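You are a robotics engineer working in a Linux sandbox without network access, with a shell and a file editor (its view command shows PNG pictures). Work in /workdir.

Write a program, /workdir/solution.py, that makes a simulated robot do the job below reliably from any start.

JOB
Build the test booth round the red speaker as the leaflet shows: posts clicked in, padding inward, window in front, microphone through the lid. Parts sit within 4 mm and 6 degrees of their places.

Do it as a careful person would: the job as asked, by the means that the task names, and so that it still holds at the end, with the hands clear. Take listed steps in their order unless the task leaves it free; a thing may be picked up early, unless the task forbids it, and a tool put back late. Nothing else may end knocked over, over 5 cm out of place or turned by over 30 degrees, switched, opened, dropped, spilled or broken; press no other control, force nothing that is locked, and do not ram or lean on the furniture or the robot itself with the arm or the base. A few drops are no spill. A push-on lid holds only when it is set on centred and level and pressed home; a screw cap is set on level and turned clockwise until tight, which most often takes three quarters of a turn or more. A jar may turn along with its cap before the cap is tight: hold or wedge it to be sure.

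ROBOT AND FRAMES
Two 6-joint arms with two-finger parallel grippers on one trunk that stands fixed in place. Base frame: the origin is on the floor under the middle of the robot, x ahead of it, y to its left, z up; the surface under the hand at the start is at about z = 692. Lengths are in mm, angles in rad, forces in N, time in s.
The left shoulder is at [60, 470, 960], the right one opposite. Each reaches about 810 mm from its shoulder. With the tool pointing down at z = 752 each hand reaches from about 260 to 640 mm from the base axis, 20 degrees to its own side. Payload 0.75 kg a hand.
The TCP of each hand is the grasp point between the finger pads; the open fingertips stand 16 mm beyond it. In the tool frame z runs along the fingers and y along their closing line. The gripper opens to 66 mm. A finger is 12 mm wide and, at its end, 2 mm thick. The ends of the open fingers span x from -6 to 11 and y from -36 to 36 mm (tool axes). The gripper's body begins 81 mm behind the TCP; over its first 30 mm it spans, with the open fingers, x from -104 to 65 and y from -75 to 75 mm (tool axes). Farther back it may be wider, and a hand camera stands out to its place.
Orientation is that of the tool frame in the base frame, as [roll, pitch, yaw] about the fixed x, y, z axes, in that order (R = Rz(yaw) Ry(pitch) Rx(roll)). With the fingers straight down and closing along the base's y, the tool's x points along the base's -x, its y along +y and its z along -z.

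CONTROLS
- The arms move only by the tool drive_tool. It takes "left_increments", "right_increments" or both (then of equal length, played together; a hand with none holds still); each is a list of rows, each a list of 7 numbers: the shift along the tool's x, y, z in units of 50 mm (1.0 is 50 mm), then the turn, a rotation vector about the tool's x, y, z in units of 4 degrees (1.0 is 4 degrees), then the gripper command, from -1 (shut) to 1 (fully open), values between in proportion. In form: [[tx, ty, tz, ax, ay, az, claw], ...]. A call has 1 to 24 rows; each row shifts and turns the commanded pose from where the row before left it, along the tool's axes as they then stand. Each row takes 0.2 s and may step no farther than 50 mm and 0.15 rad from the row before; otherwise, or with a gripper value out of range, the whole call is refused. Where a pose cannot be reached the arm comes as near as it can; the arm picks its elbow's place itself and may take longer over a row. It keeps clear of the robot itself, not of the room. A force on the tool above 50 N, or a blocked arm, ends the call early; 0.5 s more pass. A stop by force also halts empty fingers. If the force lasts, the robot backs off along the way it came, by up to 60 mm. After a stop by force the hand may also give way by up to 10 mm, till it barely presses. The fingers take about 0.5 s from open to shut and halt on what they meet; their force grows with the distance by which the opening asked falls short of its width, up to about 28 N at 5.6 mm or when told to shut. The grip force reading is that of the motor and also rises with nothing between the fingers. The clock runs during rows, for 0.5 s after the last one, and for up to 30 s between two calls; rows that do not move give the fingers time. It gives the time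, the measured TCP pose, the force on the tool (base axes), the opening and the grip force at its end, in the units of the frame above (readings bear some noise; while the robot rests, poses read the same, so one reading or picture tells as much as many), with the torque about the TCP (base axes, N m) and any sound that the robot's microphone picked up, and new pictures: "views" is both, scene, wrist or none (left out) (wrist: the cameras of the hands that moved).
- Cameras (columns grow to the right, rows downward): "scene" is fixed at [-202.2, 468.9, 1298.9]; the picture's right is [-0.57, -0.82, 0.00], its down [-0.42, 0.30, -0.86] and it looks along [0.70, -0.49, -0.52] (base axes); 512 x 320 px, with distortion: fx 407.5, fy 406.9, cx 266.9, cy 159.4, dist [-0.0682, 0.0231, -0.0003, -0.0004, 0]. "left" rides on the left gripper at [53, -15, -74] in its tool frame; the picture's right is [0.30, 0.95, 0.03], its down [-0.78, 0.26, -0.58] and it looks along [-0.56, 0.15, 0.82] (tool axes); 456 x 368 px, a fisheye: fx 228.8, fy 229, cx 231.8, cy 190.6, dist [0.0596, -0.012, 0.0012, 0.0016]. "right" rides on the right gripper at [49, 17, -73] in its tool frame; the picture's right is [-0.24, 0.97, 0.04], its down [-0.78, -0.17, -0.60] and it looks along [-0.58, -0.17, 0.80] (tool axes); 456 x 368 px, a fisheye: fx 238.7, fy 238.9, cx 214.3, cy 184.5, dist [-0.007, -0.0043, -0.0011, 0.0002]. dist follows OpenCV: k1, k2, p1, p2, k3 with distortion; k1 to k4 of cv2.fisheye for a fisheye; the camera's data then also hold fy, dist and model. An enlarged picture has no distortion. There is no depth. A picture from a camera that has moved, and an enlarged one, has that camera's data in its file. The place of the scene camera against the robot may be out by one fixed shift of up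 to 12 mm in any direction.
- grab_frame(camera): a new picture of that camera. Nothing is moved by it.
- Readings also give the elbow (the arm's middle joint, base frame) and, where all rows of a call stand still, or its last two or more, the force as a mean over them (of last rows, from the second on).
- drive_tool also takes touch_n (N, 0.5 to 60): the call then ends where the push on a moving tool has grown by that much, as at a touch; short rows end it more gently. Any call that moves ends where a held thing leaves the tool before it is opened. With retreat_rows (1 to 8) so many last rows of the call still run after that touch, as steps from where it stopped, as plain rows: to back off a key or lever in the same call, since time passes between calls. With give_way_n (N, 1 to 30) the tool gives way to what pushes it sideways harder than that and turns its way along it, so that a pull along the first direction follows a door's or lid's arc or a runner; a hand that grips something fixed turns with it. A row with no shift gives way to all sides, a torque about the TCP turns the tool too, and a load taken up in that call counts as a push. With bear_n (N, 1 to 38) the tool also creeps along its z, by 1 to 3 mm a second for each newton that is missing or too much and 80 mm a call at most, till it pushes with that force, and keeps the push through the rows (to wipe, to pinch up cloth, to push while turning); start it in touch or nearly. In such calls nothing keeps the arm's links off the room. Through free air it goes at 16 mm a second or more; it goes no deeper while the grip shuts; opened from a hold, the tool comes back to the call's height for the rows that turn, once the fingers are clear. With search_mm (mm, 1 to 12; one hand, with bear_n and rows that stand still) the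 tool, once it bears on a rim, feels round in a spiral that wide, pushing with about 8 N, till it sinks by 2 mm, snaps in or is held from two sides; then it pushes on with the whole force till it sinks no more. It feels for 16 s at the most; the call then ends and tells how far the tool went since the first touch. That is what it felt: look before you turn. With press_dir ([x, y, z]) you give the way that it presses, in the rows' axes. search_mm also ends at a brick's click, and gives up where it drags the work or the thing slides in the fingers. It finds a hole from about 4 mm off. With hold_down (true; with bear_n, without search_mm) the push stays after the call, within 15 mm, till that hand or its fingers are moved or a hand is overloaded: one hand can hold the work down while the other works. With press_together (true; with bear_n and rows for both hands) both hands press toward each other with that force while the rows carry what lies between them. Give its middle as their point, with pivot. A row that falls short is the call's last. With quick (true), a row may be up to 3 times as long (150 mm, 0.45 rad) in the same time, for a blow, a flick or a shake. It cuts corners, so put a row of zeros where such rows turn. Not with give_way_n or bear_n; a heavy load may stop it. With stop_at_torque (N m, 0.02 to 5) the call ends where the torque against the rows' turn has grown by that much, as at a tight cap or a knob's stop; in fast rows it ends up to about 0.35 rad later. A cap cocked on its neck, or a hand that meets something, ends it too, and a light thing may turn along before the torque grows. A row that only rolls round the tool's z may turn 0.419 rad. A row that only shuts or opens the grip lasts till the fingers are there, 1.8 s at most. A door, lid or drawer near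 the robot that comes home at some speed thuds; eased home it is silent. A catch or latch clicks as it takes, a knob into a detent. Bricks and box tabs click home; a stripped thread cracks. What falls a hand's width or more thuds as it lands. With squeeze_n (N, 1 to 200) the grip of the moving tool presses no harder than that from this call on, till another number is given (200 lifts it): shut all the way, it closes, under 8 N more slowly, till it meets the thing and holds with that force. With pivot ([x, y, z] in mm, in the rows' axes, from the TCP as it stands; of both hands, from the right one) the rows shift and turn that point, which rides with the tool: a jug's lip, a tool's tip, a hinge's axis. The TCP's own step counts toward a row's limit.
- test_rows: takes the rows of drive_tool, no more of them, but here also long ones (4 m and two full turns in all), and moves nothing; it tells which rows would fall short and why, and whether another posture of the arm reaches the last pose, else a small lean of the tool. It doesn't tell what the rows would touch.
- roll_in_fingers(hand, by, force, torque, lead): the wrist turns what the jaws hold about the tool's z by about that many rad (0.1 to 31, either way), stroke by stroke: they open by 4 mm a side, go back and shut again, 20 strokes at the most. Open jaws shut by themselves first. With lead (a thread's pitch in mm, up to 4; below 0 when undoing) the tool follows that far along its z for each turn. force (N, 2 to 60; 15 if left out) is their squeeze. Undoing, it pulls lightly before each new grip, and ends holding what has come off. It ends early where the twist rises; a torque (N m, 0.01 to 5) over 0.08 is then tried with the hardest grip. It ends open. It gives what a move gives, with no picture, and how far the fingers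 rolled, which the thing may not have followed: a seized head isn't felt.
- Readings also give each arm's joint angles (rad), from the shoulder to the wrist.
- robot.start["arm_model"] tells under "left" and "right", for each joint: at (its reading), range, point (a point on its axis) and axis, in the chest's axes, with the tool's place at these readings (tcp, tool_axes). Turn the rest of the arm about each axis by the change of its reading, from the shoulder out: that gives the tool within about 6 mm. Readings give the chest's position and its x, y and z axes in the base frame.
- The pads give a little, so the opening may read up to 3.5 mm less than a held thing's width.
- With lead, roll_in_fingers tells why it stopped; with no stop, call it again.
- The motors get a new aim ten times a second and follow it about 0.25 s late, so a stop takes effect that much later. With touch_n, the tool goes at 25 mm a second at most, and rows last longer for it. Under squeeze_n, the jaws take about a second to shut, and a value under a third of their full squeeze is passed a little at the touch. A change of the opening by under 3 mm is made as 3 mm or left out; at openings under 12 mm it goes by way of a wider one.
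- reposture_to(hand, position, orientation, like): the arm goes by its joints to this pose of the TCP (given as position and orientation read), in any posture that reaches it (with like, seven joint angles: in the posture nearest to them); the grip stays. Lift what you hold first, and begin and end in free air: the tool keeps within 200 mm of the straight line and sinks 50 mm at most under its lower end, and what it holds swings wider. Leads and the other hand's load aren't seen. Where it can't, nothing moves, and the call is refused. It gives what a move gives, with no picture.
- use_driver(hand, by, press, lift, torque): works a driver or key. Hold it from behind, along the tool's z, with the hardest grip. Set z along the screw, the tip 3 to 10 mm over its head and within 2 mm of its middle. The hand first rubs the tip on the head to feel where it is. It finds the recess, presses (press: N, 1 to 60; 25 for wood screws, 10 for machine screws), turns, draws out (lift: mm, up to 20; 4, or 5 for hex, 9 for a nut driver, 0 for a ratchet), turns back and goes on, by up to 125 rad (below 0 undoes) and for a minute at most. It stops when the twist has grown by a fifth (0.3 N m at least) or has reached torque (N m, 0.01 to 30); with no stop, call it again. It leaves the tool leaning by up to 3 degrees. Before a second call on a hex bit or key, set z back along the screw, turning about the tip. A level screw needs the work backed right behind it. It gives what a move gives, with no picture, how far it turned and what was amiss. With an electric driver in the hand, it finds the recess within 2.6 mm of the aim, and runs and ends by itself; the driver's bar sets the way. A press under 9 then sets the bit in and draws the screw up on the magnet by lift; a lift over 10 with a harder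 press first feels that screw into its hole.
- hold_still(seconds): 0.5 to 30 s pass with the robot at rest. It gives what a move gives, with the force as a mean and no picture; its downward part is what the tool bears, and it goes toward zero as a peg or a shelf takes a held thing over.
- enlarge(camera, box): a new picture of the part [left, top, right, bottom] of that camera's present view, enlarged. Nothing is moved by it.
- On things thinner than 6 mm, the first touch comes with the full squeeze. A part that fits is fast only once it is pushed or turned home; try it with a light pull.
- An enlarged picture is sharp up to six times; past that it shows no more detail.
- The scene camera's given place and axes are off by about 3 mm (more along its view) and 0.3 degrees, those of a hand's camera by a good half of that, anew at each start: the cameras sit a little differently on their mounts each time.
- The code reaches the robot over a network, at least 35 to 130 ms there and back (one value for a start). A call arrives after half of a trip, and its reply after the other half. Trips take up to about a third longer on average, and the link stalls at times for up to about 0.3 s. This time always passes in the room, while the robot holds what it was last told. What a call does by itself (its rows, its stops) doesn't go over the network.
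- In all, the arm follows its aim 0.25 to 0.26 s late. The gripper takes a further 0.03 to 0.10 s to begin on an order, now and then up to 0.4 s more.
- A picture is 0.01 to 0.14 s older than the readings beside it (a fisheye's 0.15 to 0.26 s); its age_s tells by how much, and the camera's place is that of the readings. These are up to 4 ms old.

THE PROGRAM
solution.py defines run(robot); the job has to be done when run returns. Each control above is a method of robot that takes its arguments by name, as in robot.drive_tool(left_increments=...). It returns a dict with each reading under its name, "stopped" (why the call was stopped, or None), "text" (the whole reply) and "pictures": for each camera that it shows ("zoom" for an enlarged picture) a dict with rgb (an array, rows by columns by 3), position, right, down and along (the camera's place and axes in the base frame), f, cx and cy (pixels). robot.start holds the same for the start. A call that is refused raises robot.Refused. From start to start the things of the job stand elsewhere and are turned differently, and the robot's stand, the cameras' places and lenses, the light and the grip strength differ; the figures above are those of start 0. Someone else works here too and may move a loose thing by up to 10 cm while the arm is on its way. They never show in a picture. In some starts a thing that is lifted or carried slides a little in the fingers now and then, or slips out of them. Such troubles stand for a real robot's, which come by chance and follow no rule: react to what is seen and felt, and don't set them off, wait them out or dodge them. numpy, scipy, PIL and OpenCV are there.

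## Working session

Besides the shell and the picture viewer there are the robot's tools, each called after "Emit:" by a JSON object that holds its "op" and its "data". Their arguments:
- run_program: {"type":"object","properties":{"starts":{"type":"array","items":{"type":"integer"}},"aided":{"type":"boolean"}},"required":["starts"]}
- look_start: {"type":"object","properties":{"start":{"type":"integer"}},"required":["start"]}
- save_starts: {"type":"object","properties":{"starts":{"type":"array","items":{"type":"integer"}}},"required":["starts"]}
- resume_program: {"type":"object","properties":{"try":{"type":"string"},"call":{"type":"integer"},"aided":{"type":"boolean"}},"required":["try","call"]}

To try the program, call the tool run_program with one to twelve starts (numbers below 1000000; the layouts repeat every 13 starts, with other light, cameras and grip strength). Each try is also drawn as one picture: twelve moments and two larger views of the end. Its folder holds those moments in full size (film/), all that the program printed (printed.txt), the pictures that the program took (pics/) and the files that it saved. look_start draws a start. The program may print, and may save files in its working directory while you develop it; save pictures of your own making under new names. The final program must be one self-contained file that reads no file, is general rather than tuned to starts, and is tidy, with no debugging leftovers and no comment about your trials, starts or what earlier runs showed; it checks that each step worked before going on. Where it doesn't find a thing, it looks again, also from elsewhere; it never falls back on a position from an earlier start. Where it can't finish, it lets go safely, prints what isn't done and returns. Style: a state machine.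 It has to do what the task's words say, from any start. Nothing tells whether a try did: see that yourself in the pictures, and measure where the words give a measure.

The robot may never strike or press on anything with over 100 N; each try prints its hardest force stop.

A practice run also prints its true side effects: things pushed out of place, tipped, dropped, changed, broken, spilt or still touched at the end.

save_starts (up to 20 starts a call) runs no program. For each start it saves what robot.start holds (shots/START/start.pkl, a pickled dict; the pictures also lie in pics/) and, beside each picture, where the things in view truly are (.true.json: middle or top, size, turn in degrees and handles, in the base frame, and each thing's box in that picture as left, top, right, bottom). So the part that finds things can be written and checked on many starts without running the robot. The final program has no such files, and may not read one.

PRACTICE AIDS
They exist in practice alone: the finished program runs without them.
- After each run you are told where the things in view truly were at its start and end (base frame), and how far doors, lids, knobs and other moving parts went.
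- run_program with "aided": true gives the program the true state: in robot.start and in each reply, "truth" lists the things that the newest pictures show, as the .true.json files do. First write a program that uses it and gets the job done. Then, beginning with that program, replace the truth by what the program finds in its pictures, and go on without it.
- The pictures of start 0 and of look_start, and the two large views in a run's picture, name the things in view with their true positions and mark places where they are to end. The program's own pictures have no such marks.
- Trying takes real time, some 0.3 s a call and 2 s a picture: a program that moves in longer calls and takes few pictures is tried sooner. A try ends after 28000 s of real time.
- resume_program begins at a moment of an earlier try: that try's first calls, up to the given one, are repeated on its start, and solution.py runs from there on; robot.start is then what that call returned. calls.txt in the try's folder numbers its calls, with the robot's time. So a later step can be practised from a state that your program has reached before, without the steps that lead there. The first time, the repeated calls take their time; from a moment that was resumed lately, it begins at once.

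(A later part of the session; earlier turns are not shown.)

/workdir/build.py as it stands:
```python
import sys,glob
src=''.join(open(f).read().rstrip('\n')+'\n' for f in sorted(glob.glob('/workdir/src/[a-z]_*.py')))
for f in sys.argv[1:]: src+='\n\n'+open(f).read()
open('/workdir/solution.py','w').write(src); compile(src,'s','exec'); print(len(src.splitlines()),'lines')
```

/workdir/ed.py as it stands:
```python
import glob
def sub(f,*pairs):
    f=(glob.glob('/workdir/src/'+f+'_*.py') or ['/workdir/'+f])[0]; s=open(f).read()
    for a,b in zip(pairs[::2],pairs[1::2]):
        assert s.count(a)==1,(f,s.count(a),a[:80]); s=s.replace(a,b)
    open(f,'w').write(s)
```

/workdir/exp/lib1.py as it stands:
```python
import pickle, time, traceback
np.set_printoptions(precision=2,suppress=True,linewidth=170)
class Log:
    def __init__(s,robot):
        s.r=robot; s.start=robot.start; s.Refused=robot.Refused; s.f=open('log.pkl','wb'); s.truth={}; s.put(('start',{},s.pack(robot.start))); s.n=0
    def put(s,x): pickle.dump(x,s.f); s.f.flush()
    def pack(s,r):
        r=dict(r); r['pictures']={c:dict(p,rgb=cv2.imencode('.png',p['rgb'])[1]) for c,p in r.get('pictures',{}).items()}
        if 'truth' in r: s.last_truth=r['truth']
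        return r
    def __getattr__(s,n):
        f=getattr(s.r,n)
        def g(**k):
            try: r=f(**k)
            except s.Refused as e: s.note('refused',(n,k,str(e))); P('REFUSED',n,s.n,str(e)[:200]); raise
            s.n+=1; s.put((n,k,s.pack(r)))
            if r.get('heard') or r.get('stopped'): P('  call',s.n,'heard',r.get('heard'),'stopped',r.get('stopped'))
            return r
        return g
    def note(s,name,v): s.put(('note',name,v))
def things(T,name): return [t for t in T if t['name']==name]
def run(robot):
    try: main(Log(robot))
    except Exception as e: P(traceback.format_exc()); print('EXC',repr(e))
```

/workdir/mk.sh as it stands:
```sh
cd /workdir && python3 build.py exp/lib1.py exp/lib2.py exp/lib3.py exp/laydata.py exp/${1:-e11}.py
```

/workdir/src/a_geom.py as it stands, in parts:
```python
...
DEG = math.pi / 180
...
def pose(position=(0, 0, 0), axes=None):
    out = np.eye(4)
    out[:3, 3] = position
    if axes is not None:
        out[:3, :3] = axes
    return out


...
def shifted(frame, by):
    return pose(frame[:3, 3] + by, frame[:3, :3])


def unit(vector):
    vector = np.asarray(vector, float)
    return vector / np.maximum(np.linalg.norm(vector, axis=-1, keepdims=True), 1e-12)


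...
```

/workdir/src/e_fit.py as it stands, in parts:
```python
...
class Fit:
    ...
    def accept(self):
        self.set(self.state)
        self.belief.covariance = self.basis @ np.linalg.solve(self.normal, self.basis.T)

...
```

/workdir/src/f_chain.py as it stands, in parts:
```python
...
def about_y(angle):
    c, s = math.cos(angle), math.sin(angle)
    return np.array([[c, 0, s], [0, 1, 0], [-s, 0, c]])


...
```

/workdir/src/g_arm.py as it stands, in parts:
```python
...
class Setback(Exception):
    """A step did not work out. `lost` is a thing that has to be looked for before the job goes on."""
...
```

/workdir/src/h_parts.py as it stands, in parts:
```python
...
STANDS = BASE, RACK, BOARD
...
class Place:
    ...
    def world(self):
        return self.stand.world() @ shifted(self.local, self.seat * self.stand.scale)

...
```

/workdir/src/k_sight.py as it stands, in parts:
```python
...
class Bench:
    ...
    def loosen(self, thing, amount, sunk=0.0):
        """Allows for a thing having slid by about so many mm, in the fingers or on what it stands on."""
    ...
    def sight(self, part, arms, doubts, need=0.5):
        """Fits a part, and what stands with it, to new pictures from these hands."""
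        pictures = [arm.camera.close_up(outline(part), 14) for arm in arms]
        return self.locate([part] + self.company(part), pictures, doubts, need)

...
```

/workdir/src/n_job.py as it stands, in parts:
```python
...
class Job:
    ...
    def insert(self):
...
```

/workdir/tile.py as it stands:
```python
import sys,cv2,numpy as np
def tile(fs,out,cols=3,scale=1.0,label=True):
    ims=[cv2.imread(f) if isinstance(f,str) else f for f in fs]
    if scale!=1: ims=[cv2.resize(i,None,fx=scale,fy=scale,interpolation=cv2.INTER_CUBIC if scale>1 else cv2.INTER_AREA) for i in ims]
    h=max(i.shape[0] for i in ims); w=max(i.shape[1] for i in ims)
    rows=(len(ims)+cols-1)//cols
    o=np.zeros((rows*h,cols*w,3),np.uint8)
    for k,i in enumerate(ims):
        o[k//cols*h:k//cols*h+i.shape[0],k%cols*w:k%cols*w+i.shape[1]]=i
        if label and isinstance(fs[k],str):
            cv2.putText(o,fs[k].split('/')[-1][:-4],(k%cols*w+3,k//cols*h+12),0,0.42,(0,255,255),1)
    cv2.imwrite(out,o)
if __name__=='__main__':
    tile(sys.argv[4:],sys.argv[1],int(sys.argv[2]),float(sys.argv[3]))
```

Emit:
{"op": "run_program", "data": {"starts": [99,82,65,90,98]}}

```text
start 99: the program ran to its end; ended at 1044 s after 731 calls; force stops 0; side effects: none; picture: runs/025_start99/film.png
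truly, at the start (base frame, mm): booth base middle [323.0, 27.0, 701.0], turned 106.0 degrees; sample block middle [297.0, -234.0, 704.0], turned 98.0 degrees; red speaker middle [287.0, -159.0, 719.0], turned -108.0 degrees; clear window middle [254.0, 291.0, 740.0], turned 99.0 degrees; padded wall middle [305.0, 299.0, 740.0], turned -81.0 degrees; padded wall middle [363.0, 308.0, 740.0], turned -81.0 degrees; padded wall middle [421.0, 317.0, 740.0], turned -81.0 degrees; booth lid middle [426.0, -200.0, 713.0], turned 7.0 degrees; measuring microphone middle [330.0, -313.0, 742.0], turned 7.0 degrees; corner post middle [271.0, 181.0, 756.0], turned -169.0 degrees; corner post middle [329.0, 190.0, 756.0], turned 98.0 degrees; corner post middle [387.0, 199.0, 756.0], turned 99.0 degrees; corner post middle [445.0, 208.0, 756.0], turned -177.0 degrees; wall rack middle [348.0, 261.0, 702.0], turned -81.0 degrees; test booth leaflet middle [611.0, 66.0, 810.0], turned -82.0 degrees; lid board middle [381.0, -227.0, 706.0], turned -82.0 degrees
truly, at the end (base frame, mm): booth base middle [323.0, 27.0, 701.0], turned 106.0 degrees; sample block middle [323.0, 28.0, 715.0], turned -74.0 degrees; red speaker middle [324.0, 28.0, 745.0], turned 132.0 degrees; clear window middle [380.0, 43.0, 760.0], turned -74.0 degrees; padded wall middle [272.0, 12.0, 760.0], turned 106.0 degrees; padded wall middle [308.0, 78.0, 760.0], turned 16.0 degrees; padded wall middle [337.0, -23.0, 760.0], turned -164.0 degrees; booth lid middle [324.0, 28.0, 819.0], turned -74.0 degrees; measuring microphone middle [324.0, 28.0, 838.0], turned 62.0 degrees; corner post middle [363.0, 100.0, 755.0], turned -74.0 degrees; corner post middle [250.0, 68.0, 755.0], turned -74.0 degrees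; corner post middle [283.0, -45.0, 755.0], turned 105.0 degrees; corner post middle [396.0, -13.0, 755.0], turned -74.0 degrees
survey 120 cpu 15 19 [ 4. -2.] [-0.04 -0.55] []
faults [('carry', 'microphone', 1)]
Setback: injected drop
The booth is built.
cpu 136

start 82: the program ran to its end; ended at 1263 s after 858 calls; force stops 0; side effects: none; picture: runs/025_start82/film.png
truly, at the start (base frame, mm): booth base middle [421.0, -214.0, 755.0], turned -7.0 degrees; sample block middle [393.0, -476.0, 758.0], turned -115.0 degrees; red speaker middle [405.0, -379.0, 775.0], turned 132.0 degrees; clear window middle [339.0, 115.0, 797.0], turned 97.0 degrees; padded wall middle [398.0, 122.0, 797.0], turned -83.0 degrees; padded wall middle [465.0, 131.0, 797.0], turned -83.0 degrees; padded wall middle [532.0, 139.0, 797.0], turned -83.0 degrees; booth lid middle [561.0, -496.0, 768.0], turned 141.0 degrees; measuring microphone middle [409.0, -559.0, 799.0], turned 33.0 degrees; corner post middle [355.0, -12.0, 814.0], turned 104.0 degrees; corner post middle [422.0, -4.0, 814.0], turned 97.0 degrees; corner post middle [489.0, 5.0, 814.0], turned 97.0 degrees; corner post middle [556.0, 13.0, 814.0], turned -85.0 degrees; wall rack middle [447.0, 77.0, 756.0], turned -83.0 degrees
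truly, at the end (base frame, mm): booth base middle [421.0, -214.0, 755.0], turned -7.0 degrees; sample block middle [421.0, -214.0, 770.0], turned 173.0 degrees; red speaker middle [420.0, -214.0, 802.0], turned 113.0 degrees; clear window middle [413.0, -281.0, 818.0], turned -7.0 degrees; padded wall middle [481.0, -222.0, 818.0], turned -97.0 degrees; padded wall middle [360.0, -207.0, 818.0], turned 83.0 degrees; padded wall middle [428.0, -154.0, 818.0], turned -7.0 degrees; booth lid middle [420.0, -214.0, 882.0], turned 173.0 degrees; measuring microphone middle [420.0, -215.0, 901.0], turned -156.0 degrees; corner post middle [345.0, -273.0, 812.0], turned 173.0 degrees; corner post middle [479.0, -289.0, 812.0], turned 174.0 degrees; corner post middle [496.0, -156.0, 812.0], turned 173.0 degrees; corner post middle [362.0, -139.0, 812.0], turned -97.0 degrees; lid board middle [495.0, -481.0, 760.0], turned -99.0 degrees
survey 111 cpu 13 19 [ 4. -2.] [-0.07  0.6 ] []
faults [('lift', 'sample block', 1, 33), ('carry', 'post', 2)]
Setback: injected drop
Setback: injected drop
Setback: the fingers missed the post
Setback: the post does not show in the hand
Setback: the post does not show in the hand
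Setback: the post does not show in the hand
The booth is built.
cpu 166

start 65: the program ran to its end; ended at 1134 s after 764 calls; force stops 0; side effects: none; picture: runs/025_start65/film.png
truly, at the start (base frame, mm): booth base middle [424.0, -31.0, 704.0], turned -170.0 degrees; sample block middle [378.0, -322.0, 706.0], turned 102.0 degrees; red speaker middle [362.0, -248.0, 722.0], turned 171.0 degrees; clear window middle [304.0, 230.0, 743.0], turned 102.0 degrees; padded wall middle [355.0, 241.0, 743.0], turned -78.0 degrees; padded wall middle [412.0, 253.0, 743.0], turned -78.0 degrees; padded wall middle [470.0, 266.0, 743.0], turned -78.0 degrees; booth lid middle [495.0, -302.0, 716.0], turned -159.0 degrees; measuring microphone middle [383.0, -389.0, 745.0], turned 94.0 degrees; corner post middle [328.0, 121.0, 759.0], turned 109.0 degrees; corner post middle [385.0, 133.0, 759.0], turned 102.0 degrees; corner post middle [443.0, 146.0, 759.0], turned -169.0 degrees; corner post middle [500.0, 158.0, 759.0], turned 102.0 degrees; wall rack middle [400.0, 205.0, 705.0], turned -78.0 degrees; lid board middle [462.0, -308.0, 709.0], turned -78.0 degrees; test booth leaflet middle [691.0, -40.0, 813.0], turned -79.0 degrees
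truly, at the end (base frame, mm): booth base middle [424.0, -31.0, 704.0], turned -170.0 degrees; sample block middle [424.0, -30.0, 718.0], turned -170.0 degrees; red speaker middle [424.0, -30.0, 747.0], turned -93.0 degrees; clear window middle [414.0, 27.0, 762.0], turned 10.0 degrees; padded wall middle [371.0, -41.0, 762.0], turned 101.0 degrees; padded wall middle [476.0, -22.0, 762.0], turned -80.0 degrees; padded wall middle [433.0, -83.0, 762.0], turned -170.0 degrees; booth lid middle [424.0, -31.0, 821.0], turned 10.0 degrees; measuring microphone middle [424.0, -31.0, 840.0], turned 175.0 degrees; corner post middle [492.0, -78.0, 757.0], turned -170.0 degrees; corner post middle [355.0, 16.0, 757.0], turned 100.0 degrees; corner post middle [376.0, -99.0, 757.0], turned -80.0 degrees; corner post middle [471.0, 37.0, 757.0], turned 10.0 degrees
survey 95 cpu 13 19 [-1.  2.] [-0.1  -0.13] []
faults [('carry', 'post', 1)]
Setback: injected drop
Setback: the lid is not where it was
The booth is built.
cpu 131

start 90: the program ran to its end; ended at 1025 s after 650 calls; force stops 0; side effects: booth wall0 was dropped, not set down; picture: runs/025_start90/film.png
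truly, at the start (base frame, mm): booth base middle [523.0, -202.0, 785.0], turned 88.0 degrees; sample block middle [373.0, -534.0, 788.0], turned -83.0 degrees; red speaker middle [348.0, -442.0, 804.0], turned 166.0 degrees; clear window middle [399.0, 140.0, 826.0], turned 88.0 degrees; padded wall middle [457.0, 138.0, 826.0], turned -92.0 degrees; padded wall middle [523.0, 137.0, 826.0], turned -92.0 degrees; padded wall middle [589.0, 135.0, 826.0], turned -92.0 degrees; booth lid middle [516.0, -529.0, 798.0], turned 177.0 degrees; measuring microphone middle [359.0, -624.0, 828.0], turned 103.0 degrees; corner post middle [395.0, 15.0, 843.0], turned 88.0 degrees; corner post middle [461.0, 13.0, 843.0], turned 88.0 degrees; corner post middle [527.0, 11.0, 843.0], turned -177.0 degrees; corner post middle [593.0, 10.0, 843.0], turned 84.0 degrees; wall rack middle [497.0, 87.0, 786.0], turned -92.0 degrees
truly, at the end (base frame, mm): booth base middle [523.0, -202.0, 785.0], turned 88.0 degrees; sample block middle [524.0, -201.0, 799.0], turned 88.0 degrees; red speaker middle [522.0, -202.0, 831.0], turned 53.0 degrees; clear window middle [377.0, 139.0, 826.0], turned 85.0 degrees; padded wall middle [400.0, 2.0, 807.0], turned -105.0 degrees; padded wall middle [521.0, -261.0, 846.0], turned 178.0 degrees; padded wall middle [567.0, 122.0, 826.0], turned -95.0 degrees; booth lid middle [516.0, -529.0, 798.0], turned 177.0 degrees; measuring microphone middle [359.0, -624.0, 828.0], turned 103.0 degrees; corner post middle [455.0, -266.0, 841.0], turned -2.0 degrees; corner post middle [587.0, -270.0, 841.0], turned -2.0 degrees; corner post middle [592.0, -138.0, 841.0], turned 88.0 degrees; corner post middle [459.0, -133.0, 841.0], turned -2.0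 degrees; lid board middle [456.0, -536.0, 790.0], turned -92.0 degrees
survey 114 cpu 14 18 [0. 3.] [-0.   -0.07] []
faults [('carry', 'padded wall', 1)]
Setback: injected drop
Setback: the padded wall is not where it was
Setback: the padded wall is not where it was
Setback: the padded wall is not where it was
Setback: the padded wall is not where it was
Setback: the padded wall is not where it was
Setback: the padded wall is not where it was
Setback: the padded wall is not where it was
Not done: padded wall, padded wall, window, lid, microphone.
cpu 184

start 98: the program ran to its end; ended at 1315 s after 948 calls; force stops 0; side effects: none; picture: runs/025_start98/film.png
truly, at the start (base frame, mm): booth base middle [561.0, -121.0, 801.0], turned -162.0 degrees; sample block middle [448.0, -473.0, 804.0], turned -114.0 degrees; red speaker middle [473.0, -394.0, 821.0], turned -87.0 degrees; clear window middle [373.0, 150.0, 844.0], turned 104.0 degrees; padded wall middle [430.0, 164.0, 844.0], turned -76.0 degrees; padded wall middle [495.0, 180.0, 844.0], turned -76.0 degrees; padded wall middle [559.0, 196.0, 844.0], turned -76.0 degrees; booth lid middle [597.0, -509.0, 814.0], turned -102.0 degrees; measuring microphone middle [441.0, -545.0, 846.0], turned -54.0 degrees; corner post middle [403.0, 28.0, 862.0], turned -75.0 degrees; corner post middle [468.0, 44.0, 862.0], turned -170.0 degrees; corner post middle [532.0, 60.0, 862.0], turned -169.0 degrees; corner post middle [596.0, 76.0, 862.0], turned 104.0 degrees; wall rack middle [483.0, 125.0, 802.0], turned -76.0 degrees
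truly, at the end (base frame, mm): booth base middle [526.0, -140.0, 801.0], turned -179.0 degrees; clear window middle [526.0, -73.0, 866.0], turned 1.0 degrees; padded wall middle [528.0, -200.0, 866.0], turned -179.0 degrees; padded wall middle [466.0, -141.0, 866.0], turned 90.0 degrees; padded wall middle [586.0, -140.0, 866.0], turned -89.0 degrees; booth lid middle [525.0, -141.0, 932.0], turned -89.0 degrees; measuring microphone middle [525.0, -142.0, 952.0], turned -79.0 degrees; corner post middle [593.0, -206.0, 860.0], turned -88.0 degrees; corner post middle [591.0, -73.0, 860.0], turned -179.0 degrees; corner post middle [460.0, -208.0, 860.0], turned -178.0 degrees; corner post middle [459.0, -75.0, 860.0], turned 1.0 degrees; lid board middle [541.0, -495.0, 807.0], turned -100.0 degrees
survey 102 cpu 13 19 [-2.  1.] [ 0.02 -0.02] []
faults ['tamp', ('carry', 'post', 4)]
Setback: injected drop
The booth is built.
cpu 181
```

```bash
cd /workdir && python3 sm.py 25 | cut -c1-800; grep -A9 -m1 "^== lid" runs/025_start65/dbg.txt | cut -c1-140; grep "lid" runs/025_start65/dbg.txt | head -4 | cut -c1-140;  awk '/INJECTED/{n++} n==2{print}' runs/025_start82/dbg.txt | grep -v -E " base |peck|press" | head -34 | cut -c1-130
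```

```text
65 L0: blo#95 R10@8 e1.0/0 | spe#137 R10@32 slid-20. e2.1/0 | pos#174 L20@72 slid-25.4 | !!injected drop 194  | pos#206 L20@72 * e0.5/0 | pos#255 L10@72 * e0.3/0 | pos#300 L0@72 * e0.3/0 | pos#348 R30@72 * e0.2/0 | wal#408 L30@88 slid-9.6 e0.5/0 | wal#457 L10@85 e1.9/0 | wal#508 L60@90 R0@84 e0.4/1 | win#584 L10@73 e1.4/1 | lid#636 R10@25 | !!the lid is not where it was 641  | lid#672 R10@25 e0.7/0 | mic#714 R10@70 e0.8/0
82 L4: blo#111 R10@8 | !!injected drop 127  | blo#142 R10@8 slid-4.4 e0.8/0 | spe#186 R0@32 e1.1/0 | pos#226 L40@92 * e0.2/0 | pos#271 R0@72 | ?call 290 heard thud stopped None | !!injected drop 291  | pos#304 R10@72 * e0.3/0 | pos#349 R30@72 * e0.2/0 | pos#397 R-90@56 L110@12 R0@72 slid4.4 slid3.5 | !!the fingers missed the post 430  | !!the post does not show in the hand 455  | !!the post does not show in the hand 470  | !!the post does not show in the hand 485  slid5.5 * e0.2/0 | wal#525 R40@88 e0.9/1 | wal#575 L60@90 R0@84 slid-4.9 e0.6/1 | wal#641 L60@90 R0@84 e0.5/1 | win#712 R30@76 e1.3/1 | lid#761 R0@25 e0.6/0 | mic#804 R0@70 e1.0/0
90 L12: blo#114 R10@8 e1.0/1 | spe#162 R0@32 e1.1/0 | pos#201 R50@72 * e0.4/0 | shift rack post left [-22. -5.] -3 now [-25. -7.] -3 | pos#275 R50@72 * e0.2/0 | pos#318 R20@72 * e0.1/0 | pos#366 R10@72 * e0.1/0 | wal#411 R40@88 | ?call 430 heard thud stopped None | !!injected drop 431  | wal#468 L60@90 R0@84 e1.5/0 | wal#536 L60@90 R0@84 | !!the padded wall is not where it was 542  | wal#553 L60@90 R0@84 | !!the padded wall is not where it was 556  | wal#569 L60@90 R0@84 | !!the padded wall is not where it was 573  | wal#586 L60@90 R0@84 | !!the padded wall is not where it was 589  | wal#602 L60@90 R0@84 | !!the padded wall is not where it was 606  | wal#618 L60@90 R0@84 | !!the padded wall is not where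 it was 621  | wal#633 L60@90 R0@84 | !!the padded wall is not where it was 637 
98 L7: blo#102 R10@8 e1.1/0 | spe#146 R10@32 e1.7/1 | pos#187 L40@92 e1.1/1 | pos#242 R40@92 e1.9/1 t14F * t22T | pos#305 R30@72 e1.9/4 t14F * t22T | pos#380 R10@72 slid4.6 | !!injected drop 399  slid-27.6 e2.2/1 t14F t22F * t30T | pos#460 L50@72 e1.2/1 t14F t22F * t30T | shift base post right [-34. -20.] -17 now [-35. -20.] -17 | wal#570 L40@88 R50@89 e1.5/0 | wal#645 L50@89 R0@84 e1.3/0 | wal#715 L70@91 R10@85 e1.4/0 | win#785 L60@78 R30@76 slid-3.3 e1.7/0 | lid#854 R10@25 e1.3/0 | mic#897 R20@70 e1.0/1
99 L8: blo#120 R10@8 e1.0/0 | spe#163 R0@32 e2.3/0 | pos#203 L10@72 * e1.2/0 | pos#248 L0@72 * e0.4/0 | pos#293 L0@72 * e0.3/0 | pos#338 L0@72 * e0.6/0 | wal#400 L20@86 e1.7/0 | wal#450 L0@84 e1.2/0 | wal#499 L0@84 e1.2/0 | win#550 L0@72 e1.4/0 | lid#601 R0@25 e0.5/0 | mic#645 R10@84 | ?call 665 heard thud, thud stopped None | !!injected drop 666  | mic#681 R90@80 e1.5/0
== lid [ 0.   0.  96.3] call 636 0.1 R10@[ 0. 25.] [-10.98  -6.49]
  fit 147 FAILED lid 0.38/117 all 0.56 chi 4  [ 0.6 -6.9  0.1] [-0.   0.  -0.4] call 641
SETBACK the lid is not where it was 641
  fit 148 FAILED board 0.88/156 all 0.59 chi 2  [ 1.   0.9 -0. ] [-0. -0. -0.] call 651
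  seek 149 FAILED seek board 0.85/143 all 0.58 chi 5 [ 464. -306.  700.] 13 0.7s call 654
  fit 150 FAILED board 1.00/101 all 0.57 chi 2  [ 0.7  0.3 -0.1] [-0.  -0.   0.1] call 657
  seek 151 FAILED seek board 0.01/109 all 0.50 chi 2 [ 464. -306.  700.] 13 0.6s call 659
  fit 152 FAILED board 0.97/135 all 0.60 chi 1  [ 0.7  0.5 -0. ] [-0.  0. -0.] call 661
  seek 153 found seek board 0.98/132 all 0.62 chi 2 [ 465. -305.  700.] 13 0.7s call 664
  fit 154 ok board 1.00/135 all 0.63 chi 4  [-0.2 -0.6 -0.1] [-0. -0. -0.] call 666
  seek 31 found seek lid 0.95/215 all 0.95 chi 1 [ 497. -299.  700.] 21 0.2s call 76
  fit 35 ok lid 0.97/175 all 0.97 chi 1  [0.2 0.3 0.1] [ 0.1 -0.   0. ] call 81
  cmp lid 2.8 0.2 [37.38 -0.49 -0.33]
== lid [ 0.   0.  96.3] call 636 0.1 R10@[ 0. 25.] [-10.98  -6.49]
  INJECTED DROP [ 298.1  -118.89  937.65]
SETBACK injected drop 291
  fit 90 FAILED post 0.28/157 all 0.28 chi 27  [18.5  6.6  0.9] [  0.3   0.9 -19. ] call 299
  seek 91 found seek post 0.96/189 all 0.96 chi 1 [ 295. -150.  753.] -140 13.2s call 302
  fit 92 ok post 1.00/169 all 1.00 chi 2  [ 0.1 -0.8  0.3] [-0.3  0.   0.3] call 304
== post [ 66.1 -66.1   0.7] call 304 0.1 R10@[ 0. 72.] [1.98 1.2 ]
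  fit 93 ok post 0.97/239 all 0.97 chi 2  [-0.3  0.   0.1] [-0.1 -0.  -0.4] call 307
  fit 94 ok post 1.00/206 all 1.00 chi 1  [-0.1  0.   0. ] [-0. -0.  0.] call 310
   grasp [ 0.81 -0.55 -0.21]
  fit 95 ok post 0.97/153 all 0.97 chi 2 HELD [0.7 0.  0.2] [ 0.1 -0.4 -0.7] call 320
 then 0.0 R10@[ 0. 72.]
  fit 97 ok post 0.96/326 all 0.96 chi 1 HELD [ 0.1 -0.  -0. ] [0.  0.2 0. ] call 326
   seen [ 3.4 -1.7 43.5 -0.4 -0.2  0.1] [43.65 43.56 43.52 43.44]
  fit 99 ok post 0.94/254 all 0.94 chi 1 HELD [ 0.   0.1 -0.2] [-0.   0.1 -0. ] call 335
   seen [ 0.5 -0.6  6.1 -0.1 -0.2 -0.2] [6.19 6.13 6.14 6.09]
   down [ 0.4 -0.4  1.  -0.1 -0.2 -0.3] [1.  0.9 5.3]
  call 340 heard snap stopped None
  fit 101 ok post 0.94/413 all 0.94 chi 2  [-0.2 -0.3 -0.1] [-0.1  0.1  0.2] call 349
 final [0.3  0.29] [ 0.25 -0.14 -0.08] True
== post [66.1 66.1  0.7] call 349 0.4 R30@[ 0. 72.] [2.   1.17]
  fit 102 ok post 0.98/202 all 0.94 chi 1  [ 0.1 -0.2  0.1] [-0.  -0.1 -0. ] call 355
  fit 103 ok post 0.90/213 all 0.88 chi 4  [0.  0.1 0.1] [ 0.  -0.   0.1] call 358
   grasp [-0.64 -0.4  -0.37]
  fit 104 ok post 0.99/138 all 0.99 chi 1 HELD [-0.2  0.   0.7] [-0.1 -0.3 -0.1] call 368
 then 0.2 R30@[ 0. 72.]
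  fit 106 ok post 0.98/235 all 0.98 chi 2 HELD [-0.  -0.1 -0.1] [0.1 0.3 0.1] call 375
   seen [ 1.1 -2.2 42.8 -0.5 -0.1  0.2] [42.95 42.91 42.79 42.75]
  fit 108 ok post 0.98/215 all 0.98 chi 1 HELD [ 0.5  0.  -0.1] [-0.  -0.3  0.1] call 384
   seen [-0.4 -0.1  5.4  0.2 -0.1 -0. ] [5.38 5.36 5.45 5.42]
   down [ 0.2  1.1  1.2  0.2 -0.2 -0.2] [-5.4 -2.8  4.7]
  call 389 heard snap stopped None
  fit 110 ok post 0.98/281 all 0.98 chi 0  [-0.2  0.1  0.1] [ 0.  0. -0.] call 397
 final [0.18 0.05] [-0.05 -0.15  0.09] True
== post [-66.1 -66.1   0.7] call 397 9.8 R-90@[ 0. 56.] L110@[ 0. 12.] R0@[ 0. 72.] [1.96 1.23]
```

```bash
cd /workdir && grep -A15 -m1 "^== lid" runs/025_start65/dbg.txt | tail -6| cut -c1-140; awk '/call 397 9.8/{f=1} /call 525 /{f=0} f' runs/025_start82/dbg.txt | grep -v -E " base |peck|press" | cut -c1-130; grep -E "speaker|post" runs/025_start65/dbg.txt | grep HELD | head -6 | cut -c1-120; rm -f v/a.png; python3 tile.py v/a.png 4 0.8 runs/025_start65/f147_0.jpg runs/025_start65/f150_0.jpg runs/025_start82/f11[5-9]_0.jpg runs/025_start82/f119_1.jpg
```

```text
  fit 155 FAILED lid 0.48/254 all 0.48 chi 5  [-5.1 -7.  -0.1] [ 0.1 -0.  -0.4] call 668
  seek 156 found seek lid 0.94/217 all 0.94 chi 1 [ 472. -316.  700.] 21 0.2s call 670
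  fit 157 ok lid 0.91/250 all 0.91 chi 1  [0.2 0.2 0.3] [-0.  0.  0.] call 672
== lid [ 0.   0.  96.3] call 672 0.1 R10@[ 0. 25.] [-11.    -6.67]
  fit 158 ok lid 0.96/118 all 0.94 chi 2  [-0.3 -0.3  0.3] [-0.  0. -0.] call 675
  fit 159 ok lid 0.93/117 all 0.93 chi 1  [ 0.1  0.1 -0. ] [-0.  0. -0.] call 678
== post [-66.1 -66.1   0.7] call 397 9.8 R-90@[ 0. 56.] L110@[ 0. 12.] R0@[ 0. 72.] [1.96 1.23]
  fit 111 ok post 0.87/190 all 0.87 chi 1  [-0.2  0.8 -0.3] [0.3 0.2 0. ] call 403
  fit 112 ok post 0.98/195 all 0.98 chi 2  [-0.  -0.3 -0.1] [-0.1  0.1 -0.1] call 407
   grasp [-0.2  -0.26  0.02]
  fit 113 ok post 0.92/110 all 0.92 chi 3 HELD [-0.5  0.1 -0.5] [-0.3  0.5  0.7] call 416
 then 8.2 R-90@[ 0. 56.] L110@[ 0. 12.] R0@[ 0. 72.]
  fit 114 ok post 0.53/184 all 0.53 chi 7 HELD [-9.8  1.1  4.4] [ 0.7  2.  -0.2] call 421
  fit 115 ok post 0.46/186 all 0.46 chi 16 HELD [-0.9  1.3  3.5] [ 0.9  0.  -0. ] call 425
   grasp [ 0.39 -0.83 -0.17]
SETBACK the fingers missed the post 430
  fit 116 FAILED post 0.33/295 all 0.33 chi 2 HELD [ 6.5 -0.4  1.1] [-0.2 -0.1  0. ] call 449
  fit 117 FAILED post 0.37/274 all 0.37 chi 11 HELD [42.9  1.2  0.8] [  0.7 -27.7   2.5] call 452
  fit 118 FAILED post 0.30/335 all 0.30 chi 3 HELD [ 6.9 -0.3  1. ] [-0.2 -0.3 -0.1] call 455
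SETBACK the post does not show in the hand 455
  fit 119 FAILED post 0.33/292 all 0.33 chi 1 HELD [ 5.6 -0.5  1.6] [-0.2  0.8 -0.1] call 464
  fit 120 FAILED post 0.41/316 all 0.41 chi 14 HELD [44.7 -1.6  2.7] [ -1. -26.   2.] call 467
  fit 121 FAILED post 0.29/413 all 0.29 chi 1 HELD [32.5 -0.5  8.4] [-0.1  0.1 -0.1] call 470
SETBACK the post does not show in the hand 470
  fit 122 FAILED post 0.32/305 all 0.32 chi 1 HELD [29.8 -0.6  7.3] [-0.1 -0.  -0.1] call 479
  fit 123 FAILED post 0.33/335 all 0.33 chi 4 HELD [34.5 -0.4  7.9] [-0.1 -0.3 -0.2] call 482
  fit 124 FAILED post 0.33/370 all 0.33 chi 1 HELD [30.2 -0.4  7.2] [-0.1  0.1 -0. ] call 485
SETBACK the post does not show in the hand 485
  fit 125 ok post 0.96/287 all 0.96 chi 14 HELD [49.7 -1.8  5.5] [ -1.3 -32.3   1.6] call 494
 then 5.6 R-90@[ 0. 56.]
  fit 127 ok post 0.96/465 all 0.96 chi 6 HELD [-0.1 -0.2 -0.4] [-0.2  0.4 -0.1] call 502
   seen [ 0.6 -1.3 42.3 -0.6 -0.4 -0.5] [42.43 42.29 42.24 42.09]
  fit 129 ok post 0.95/429 all 0.95 chi 3 HELD [-0.5  0.1  0.1] [ 0.1  0.5 -0.1] call 511
   seen [ 0.3 -0.1  6.2 -0.5 -0.2  0.1] [6.34 6.26 6.16 6.08]
   down [ 0.  -0.3  1.1 -0.1 -0.1 -0.1] [-4.9 -0.2  5.9]
  call 517 heard snap stopped None
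  fit 131 ok post 0.97/438 all 0.97 chi 1  [-0.  -0.   0.2] [-0.   0.1 -0.2] call 525
 final [0.16 0.18] [ 0.01 -0.03  0.15] True
  fit 56 ok speaker 0.92/121 all 0.92 chi 2 HELD [  0.4  -0.  -20. ] [-0.2 -0.5 -0. ] call 154
  fit 58 ok speaker 0.94/184 all 0.94 chi 15 HELD [-0.4  0.3  0.4] [0.6 0.6 0. ] call 159
  fit 60 ok speaker 0.96/163 all 0.96 chi 3 HELD [-0.4  0.3  0.2] [0.4 0.3 0. ] call 167
  fit 65 ok post 0.93/117 all 0.93 chi 4 HELD [ -0.3   1.4 -25.4] [0.6 0.6 0.3] call 191
  fit 70 ok post 0.93/123 all 0.93 chi 0 HELD [ 0.4 -0.   0.3] [-0.  -0.1  0.2] call 223
  fit 72 ok post 0.88/176 all 0.88 chi 5 HELD [-0.1 -0.1  0.4] [ 0.1 -0.1  0.1] call 229
```

View /workdir/v/a.png

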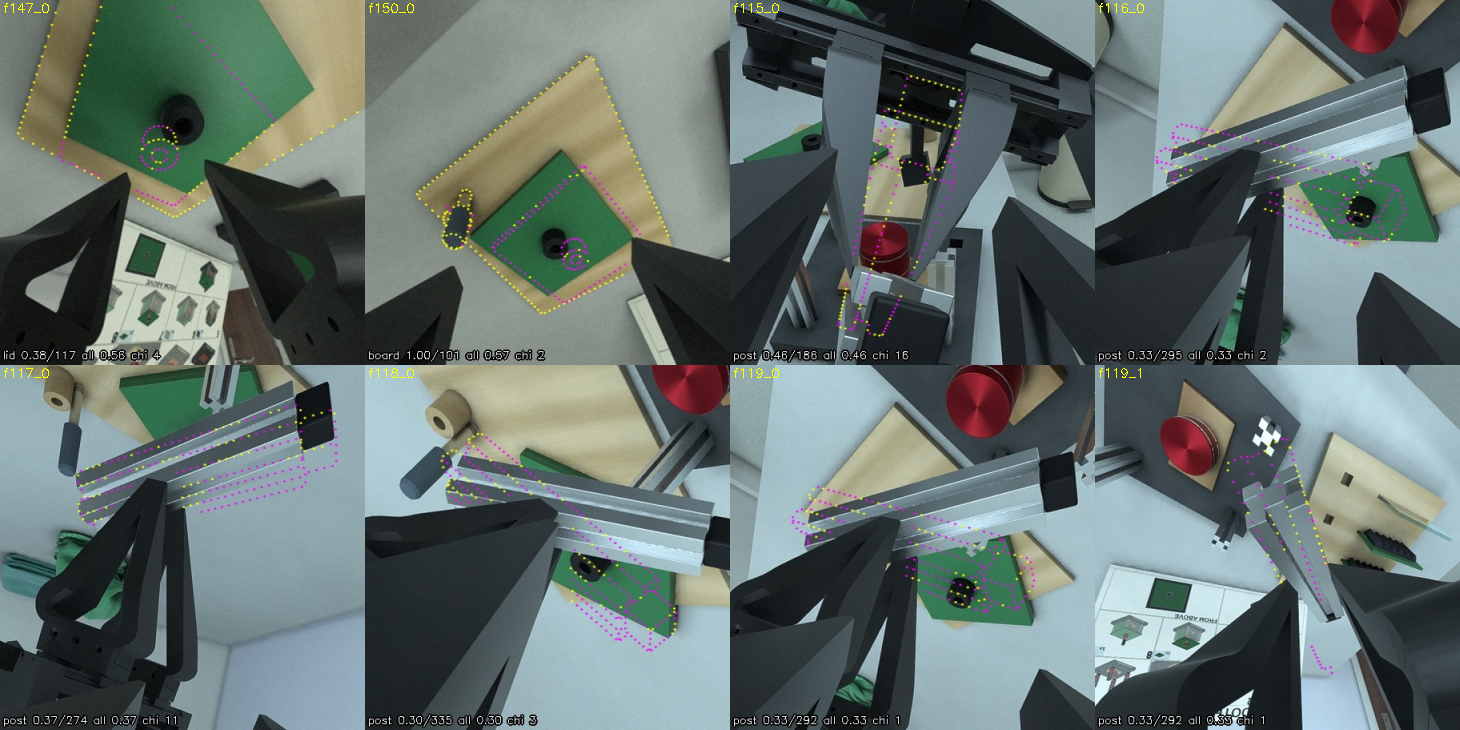

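```bash
cd /workdir && cat > /tmp/e.py <<'E'
import sys; sys.path.insert(0,'/workdir')
from ed import sub
sub('k','''    def loosen(self, thing, amount, sunk=0.0):
        """Allows for a thing having slid by about so many mm, in the fingers or on what it stands on."""
        if isinstance(thing.parent, Hand):
            thing.local = shifted(thing.local, -sunk * unit(thing.parent.world()[2, :3] * (1, 0, 1)))
''','''    def loosen(self, thing, amount, sunk=0.0, swung=0.0):
        """Allows for a thing having slid by about so many mm, in the fingers or on what it stands on."""
        if isinstance(thing.parent, Hand):
            swing = pose(Z * 12, about_y(swung * DEG)) @ pose(-Z * 12)
            thing.local = shifted(swing @ thing.local, -sunk * unit(thing.parent.world()[2, :3] * (1, 0, 1)))
''','''        telling = None if thing.kind in STANDS else thing     # a stand is also known by what sits in it
''','''
        def match(fit):     # a stand is also known by what sits in it
            return max(fit.match(thing), fit.match() * (thing.kind in STANDS))

''','any(fit.match(telling) > 0.8 for','any(match(fit) > 0.8 for',
'''        if self.fit.match(telling) > need:
            self.fit.accept()
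        return self.fit.match(telling) > need''','''        if match(self.fit) > need:
            self.fit.accept()
        return match(self.fit) > need''',
'''        guesses = [(amount, 0) for amount in doubts] + [(1.5, sunk) for sunk in range(4, 38, 3) if held]
        for (amount, sunk), searching''','''        guesses = [(amount, 0, 0) for amount in doubts] + [(1.5, sunk, 0) for sunk in range(4, 38, 3) if held]
        guesses += [(3, 0, swung) for swung in range(-60, 61, 8) if held and max(doubts) > 5]
        for (amount, sunk, swung), searching''','self.loosen(thing, amount, sunk)','self.loosen(thing, amount, sunk, swung)',
'300 if sunk else 600','300 if sunk or swung else 600')
sub('m','''        self.bench = bench

    def _close_in''','''        self.bench = bench
        self.sought = None     # the part that last had to be looked for; it may just show poorly from here

    def _see(self, part, arm, doubts, need):
        if not self.bench.sight(part, [arm], doubts, need - 0.17 * (part is self.sought)):
            self.sought = part
            raise Setback(f"the {part.kind.name} is not where it was", part)

    def _close_in''','''        if not bench.sight(part, [arm], (1, 4)):
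            raise Setback(f"the {part.kind.name} is not where it was", part)
''','''        self._see(part, arm, (1, 4), 0.62)
''','''        if not bench.sight(part, [arm], (0.3, 2), 0.4):
            raise Setback(f"the {part.kind.name} is not before the fingers", part)
''','''        self._see(part, arm, (0.3, 2), 0.55)
''')
E
python3 /tmp/e.py; sh mk.sh; cat > clean.py <<'E'
import glob,re
src=''.join(open(f).read().rstrip('\n')+'\n' for f in sorted(glob.glob('/workdir/src/[a-z]_*.py')))
src=''.join(l for l in src.splitlines(True) if not re.match(r'\s*(P\(|compare\()',l))
open('/workdir/clean_solution.py','w').write(src); compile(src,'s','exec'); print(len(src.splitlines()),'lines')
E
python3 clean.py; python3 -m pyflakes clean_solution.py 2>&1 | head; awk 'length>120{print FILENAME":"FNR": "length}' clean_solution.py | wc -l; cat src/a_geom.py | sed -n 30,200p; cat src/b_picture.py; sed -n 50,80p src/f_chain.py
```

```text
2624 lines
2476 lines
python3.13: No module named pyflakes
19

def pose(position=(0, 0, 0), axes=None):
    out = np.eye(4)
    out[:3, 3] = position
    if axes is not None:
        out[:3, :3] = axes
    return out


def upright(position, yaw):
    return pose(position, rot(Z * yaw))


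def inv(frame):
    return pose(-frame[:3, :3].T @ frame[:3, 3], frame[:3, :3].T)


def apply(frame, points):
    return np.asarray(points, float) @ frame[:3, :3].T + frame[:3, 3]


def shifted(frame, by):
    return pose(frame[:3, 3] + by, frame[:3, :3])


def unit(vector):
    vector = np.asarray(vector, float)
    return vector / np.maximum(np.linalg.norm(vector, axis=-1, keepdims=True), 1e-12)


def norm(vector):
    return float(np.linalg.norm(vector))


def wrap(angle, period=2 * math.pi):
    return (angle + period / 2) % period - period / 2


def yaw_of(frame):
    return math.atan2(frame[1, 0] - frame[0, 1], frame[0, 0] + frame[1, 1])


def tilt_of(frame):
    return math.acos(np.clip(frame[2, 2], -1, 1))


def between(a, b, share):
    turn = rotvec(a[:3, :3].T @ b[:3, :3])
    return pose(a[:3, 3] + share * (b[:3, 3] - a[:3, 3]), a[:3, :3] @ rot(turn * share))


def stride_between(a, b, lever):
    """The larger of the shift and of the turn at the end of a lever."""
    return max(norm(b[:3, 3] - a[:3, 3]), lever * norm(rotvec(a[:3, :3].T @ b[:3, :3])), 1e-6)


def tool_axes(heading, lean=0.0):
    """Fingers down, leaning by `lean` toward `heading`, closing level and across it."""
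    return rot(Z * heading) @ rot(-Y * lean) @ np.diag([-1.0, 1.0, -1.0])


# ---------------------------------------------------------------- pictures

BLURS = (7.0, 4.7, 3.2, 2.2, 1.5, 1.0)


class Picture:
    """A picture with its lens, the camera's place as it was read (`frame`) and as it is believed (`camera`)."""

    def __init__(self, data, camera=None):
        self.camera, self.known_slopes = camera, {}
        self.rgb = np.asarray(data["rgb"], np.float32)
        self.size = np.array(self.rgb.shape[1::-1])
        self.f = np.array([data["f"], data.get("fy", data["f"])], float)
        self.centre = np.array([data["cx"], data["cy"]], float) - 0.5
        self.fisheye = data.get("model") == "fisheye"
        self.dist = data.get("dist")
        u, _, vt = np.linalg.svd(np.array([data["right"], data["down"], data["along"]], float).T)
        self.frame = pose(data["position"], u @ vt)

    def project(self, points):
        """Pixels of points given in the camera's frame."""
        k = self.dist
        flat, depth = points[..., :2], points[..., 2:]
        if self.fisheye:
            radius = np.maximum(np.linalg.norm(flat, axis=-1, keepdims=True), 1e-9)
            angle = np.arctan2(radius, depth)
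            a2 = np.minimum(angle, 1.4) ** 2
            flat = flat / radius * angle * (1 + a2 * (k[0] + a2 * (k[1] + a2 * (k[2] + a2 * k[3]))))
        else:
            flat = flat / np.maximum(depth, 1.0)
        return flat * self.f + self.centre

    def inside(self, pixels, border=3):
        return np.all((pixels > border) & (pixels < self.size - 1 - border), axis=-1)

    def slopes(self, blur):
        """Change of log colour along columns and rows, scaled so that a sharp step gives its height."""
        if blur not in self.known_slopes:
            smooth = cv2.GaussianBlur(np.log(self.rgb + 12), (0, 0), blur)
            gain = 2.5 * math.hypot(blur, 0.9) / 8
            self.known_slopes[blur] = [cv2.Sobel(smooth, -1, *order, scale=gain) for order in ((1, 0), (0, 1))]
        return self.known_slopes[blur]


def sample(image, pixels, border=cv2.BORDER_REPLICATE):
    return cv2.remap(image, np.asarray(pixels, np.float32), None, cv2.INTER_LINEAR, borderMode=border)

        tool, points, axes = self.links(q)
        return np.hstack([np.cross(axes, tool[:3, 3] - points), axes])

    def solve(self, tool, near=None):
        """Joint angles for a tool pose, elbow up and wrist bent forward; None beyond the arm's length."""
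        wrist = tool[:3, 3] - tool[:3, 2] * self.hand - self.shoulder
        gap = norm(wrist)
        bend = (gap ** 2 - self.upper ** 2 - self.fore ** 2) / (2 * self.upper * self.fore)
        if abs(bend) >= 1:
            return None
        bend = math.acos(bend)
        waist = math.atan2(wrist[1], wrist[0])
        pitch = (math.atan2(math.hypot(wrist[0], wrist[1]), wrist[2])
                 - math.atan2(self.fore * math.sin(bend), self.upper + self.fore * math.cos(bend)))
        rest = (about_z(waist) @ about_y(pitch + bend)).T @ tool[:3, :3]
        q = np.array([waist, pitch - self.crook, bend + self.crook, math.atan2(rest[1, 2], rest[0, 2]),
                      math.acos(max(-1, min(1, rest[2, 2]))), math.atan2(rest[2, 1], -rest[2, 0])])
        return q if near is None else near + wrap(q - near)

    def room(self, q):
        """Angle left before a joint's end, a stretched elbow or a straight wrist; below 0 if there is none."""
        if q is None:
            return -1.0
        return min((q - self.low).min(), (self.high - q).min(), (q[2] - self.crook - 0.2) / 2, 2.7 - q[2], q[4] - 0.2)
```

```bash
cd /workdir && ls && wc -l src/*.py && cat clean.py && cat mk.sh
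```

```text
build.py
cal2.pkl
clean.py
clean_solution.py
dev.py
ed.py
exp
jobs
layouts.pkl
mk.sh
mkf.sh
old
pics
replay.py
runs
shots
show_true.py
sm.py
solution.py
src
start0
tile.py
v
    89 src/a_geom.py
    48 src/b_picture.py
   232 src/c_shapes.py
   112 src/d_belief.py
   245 src/e_fit.py
    74 src/f_chain.py
   263 src/g_arm.py
   143 src/h_parts.py
   122 src/i_space.py
   233 src/j_plan.py
   192 src/k_sight.py
   321 src/l_seek.py
   195 src/m_hands.py
   230 src/n_job.py
  2499 total
import glob,re
src=''.join(open(f).read().rstrip('\n')+'\n' for f in sorted(glob.glob('/workdir/src/[a-z]_*.py')))
src=''.join(l for l in src.splitlines(True) if not re.match(r'\s*(P\(|compare\()',l))
open('/workdir/clean_solution.py','w').write(src); compile(src,'s','exec'); print(len(src.splitlines()),'lines')
cd /workdir && python3 build.py exp/lib1.py exp/lib2.py exp/lib3.py exp/laydata.py exp/${1:-e11}.py
```

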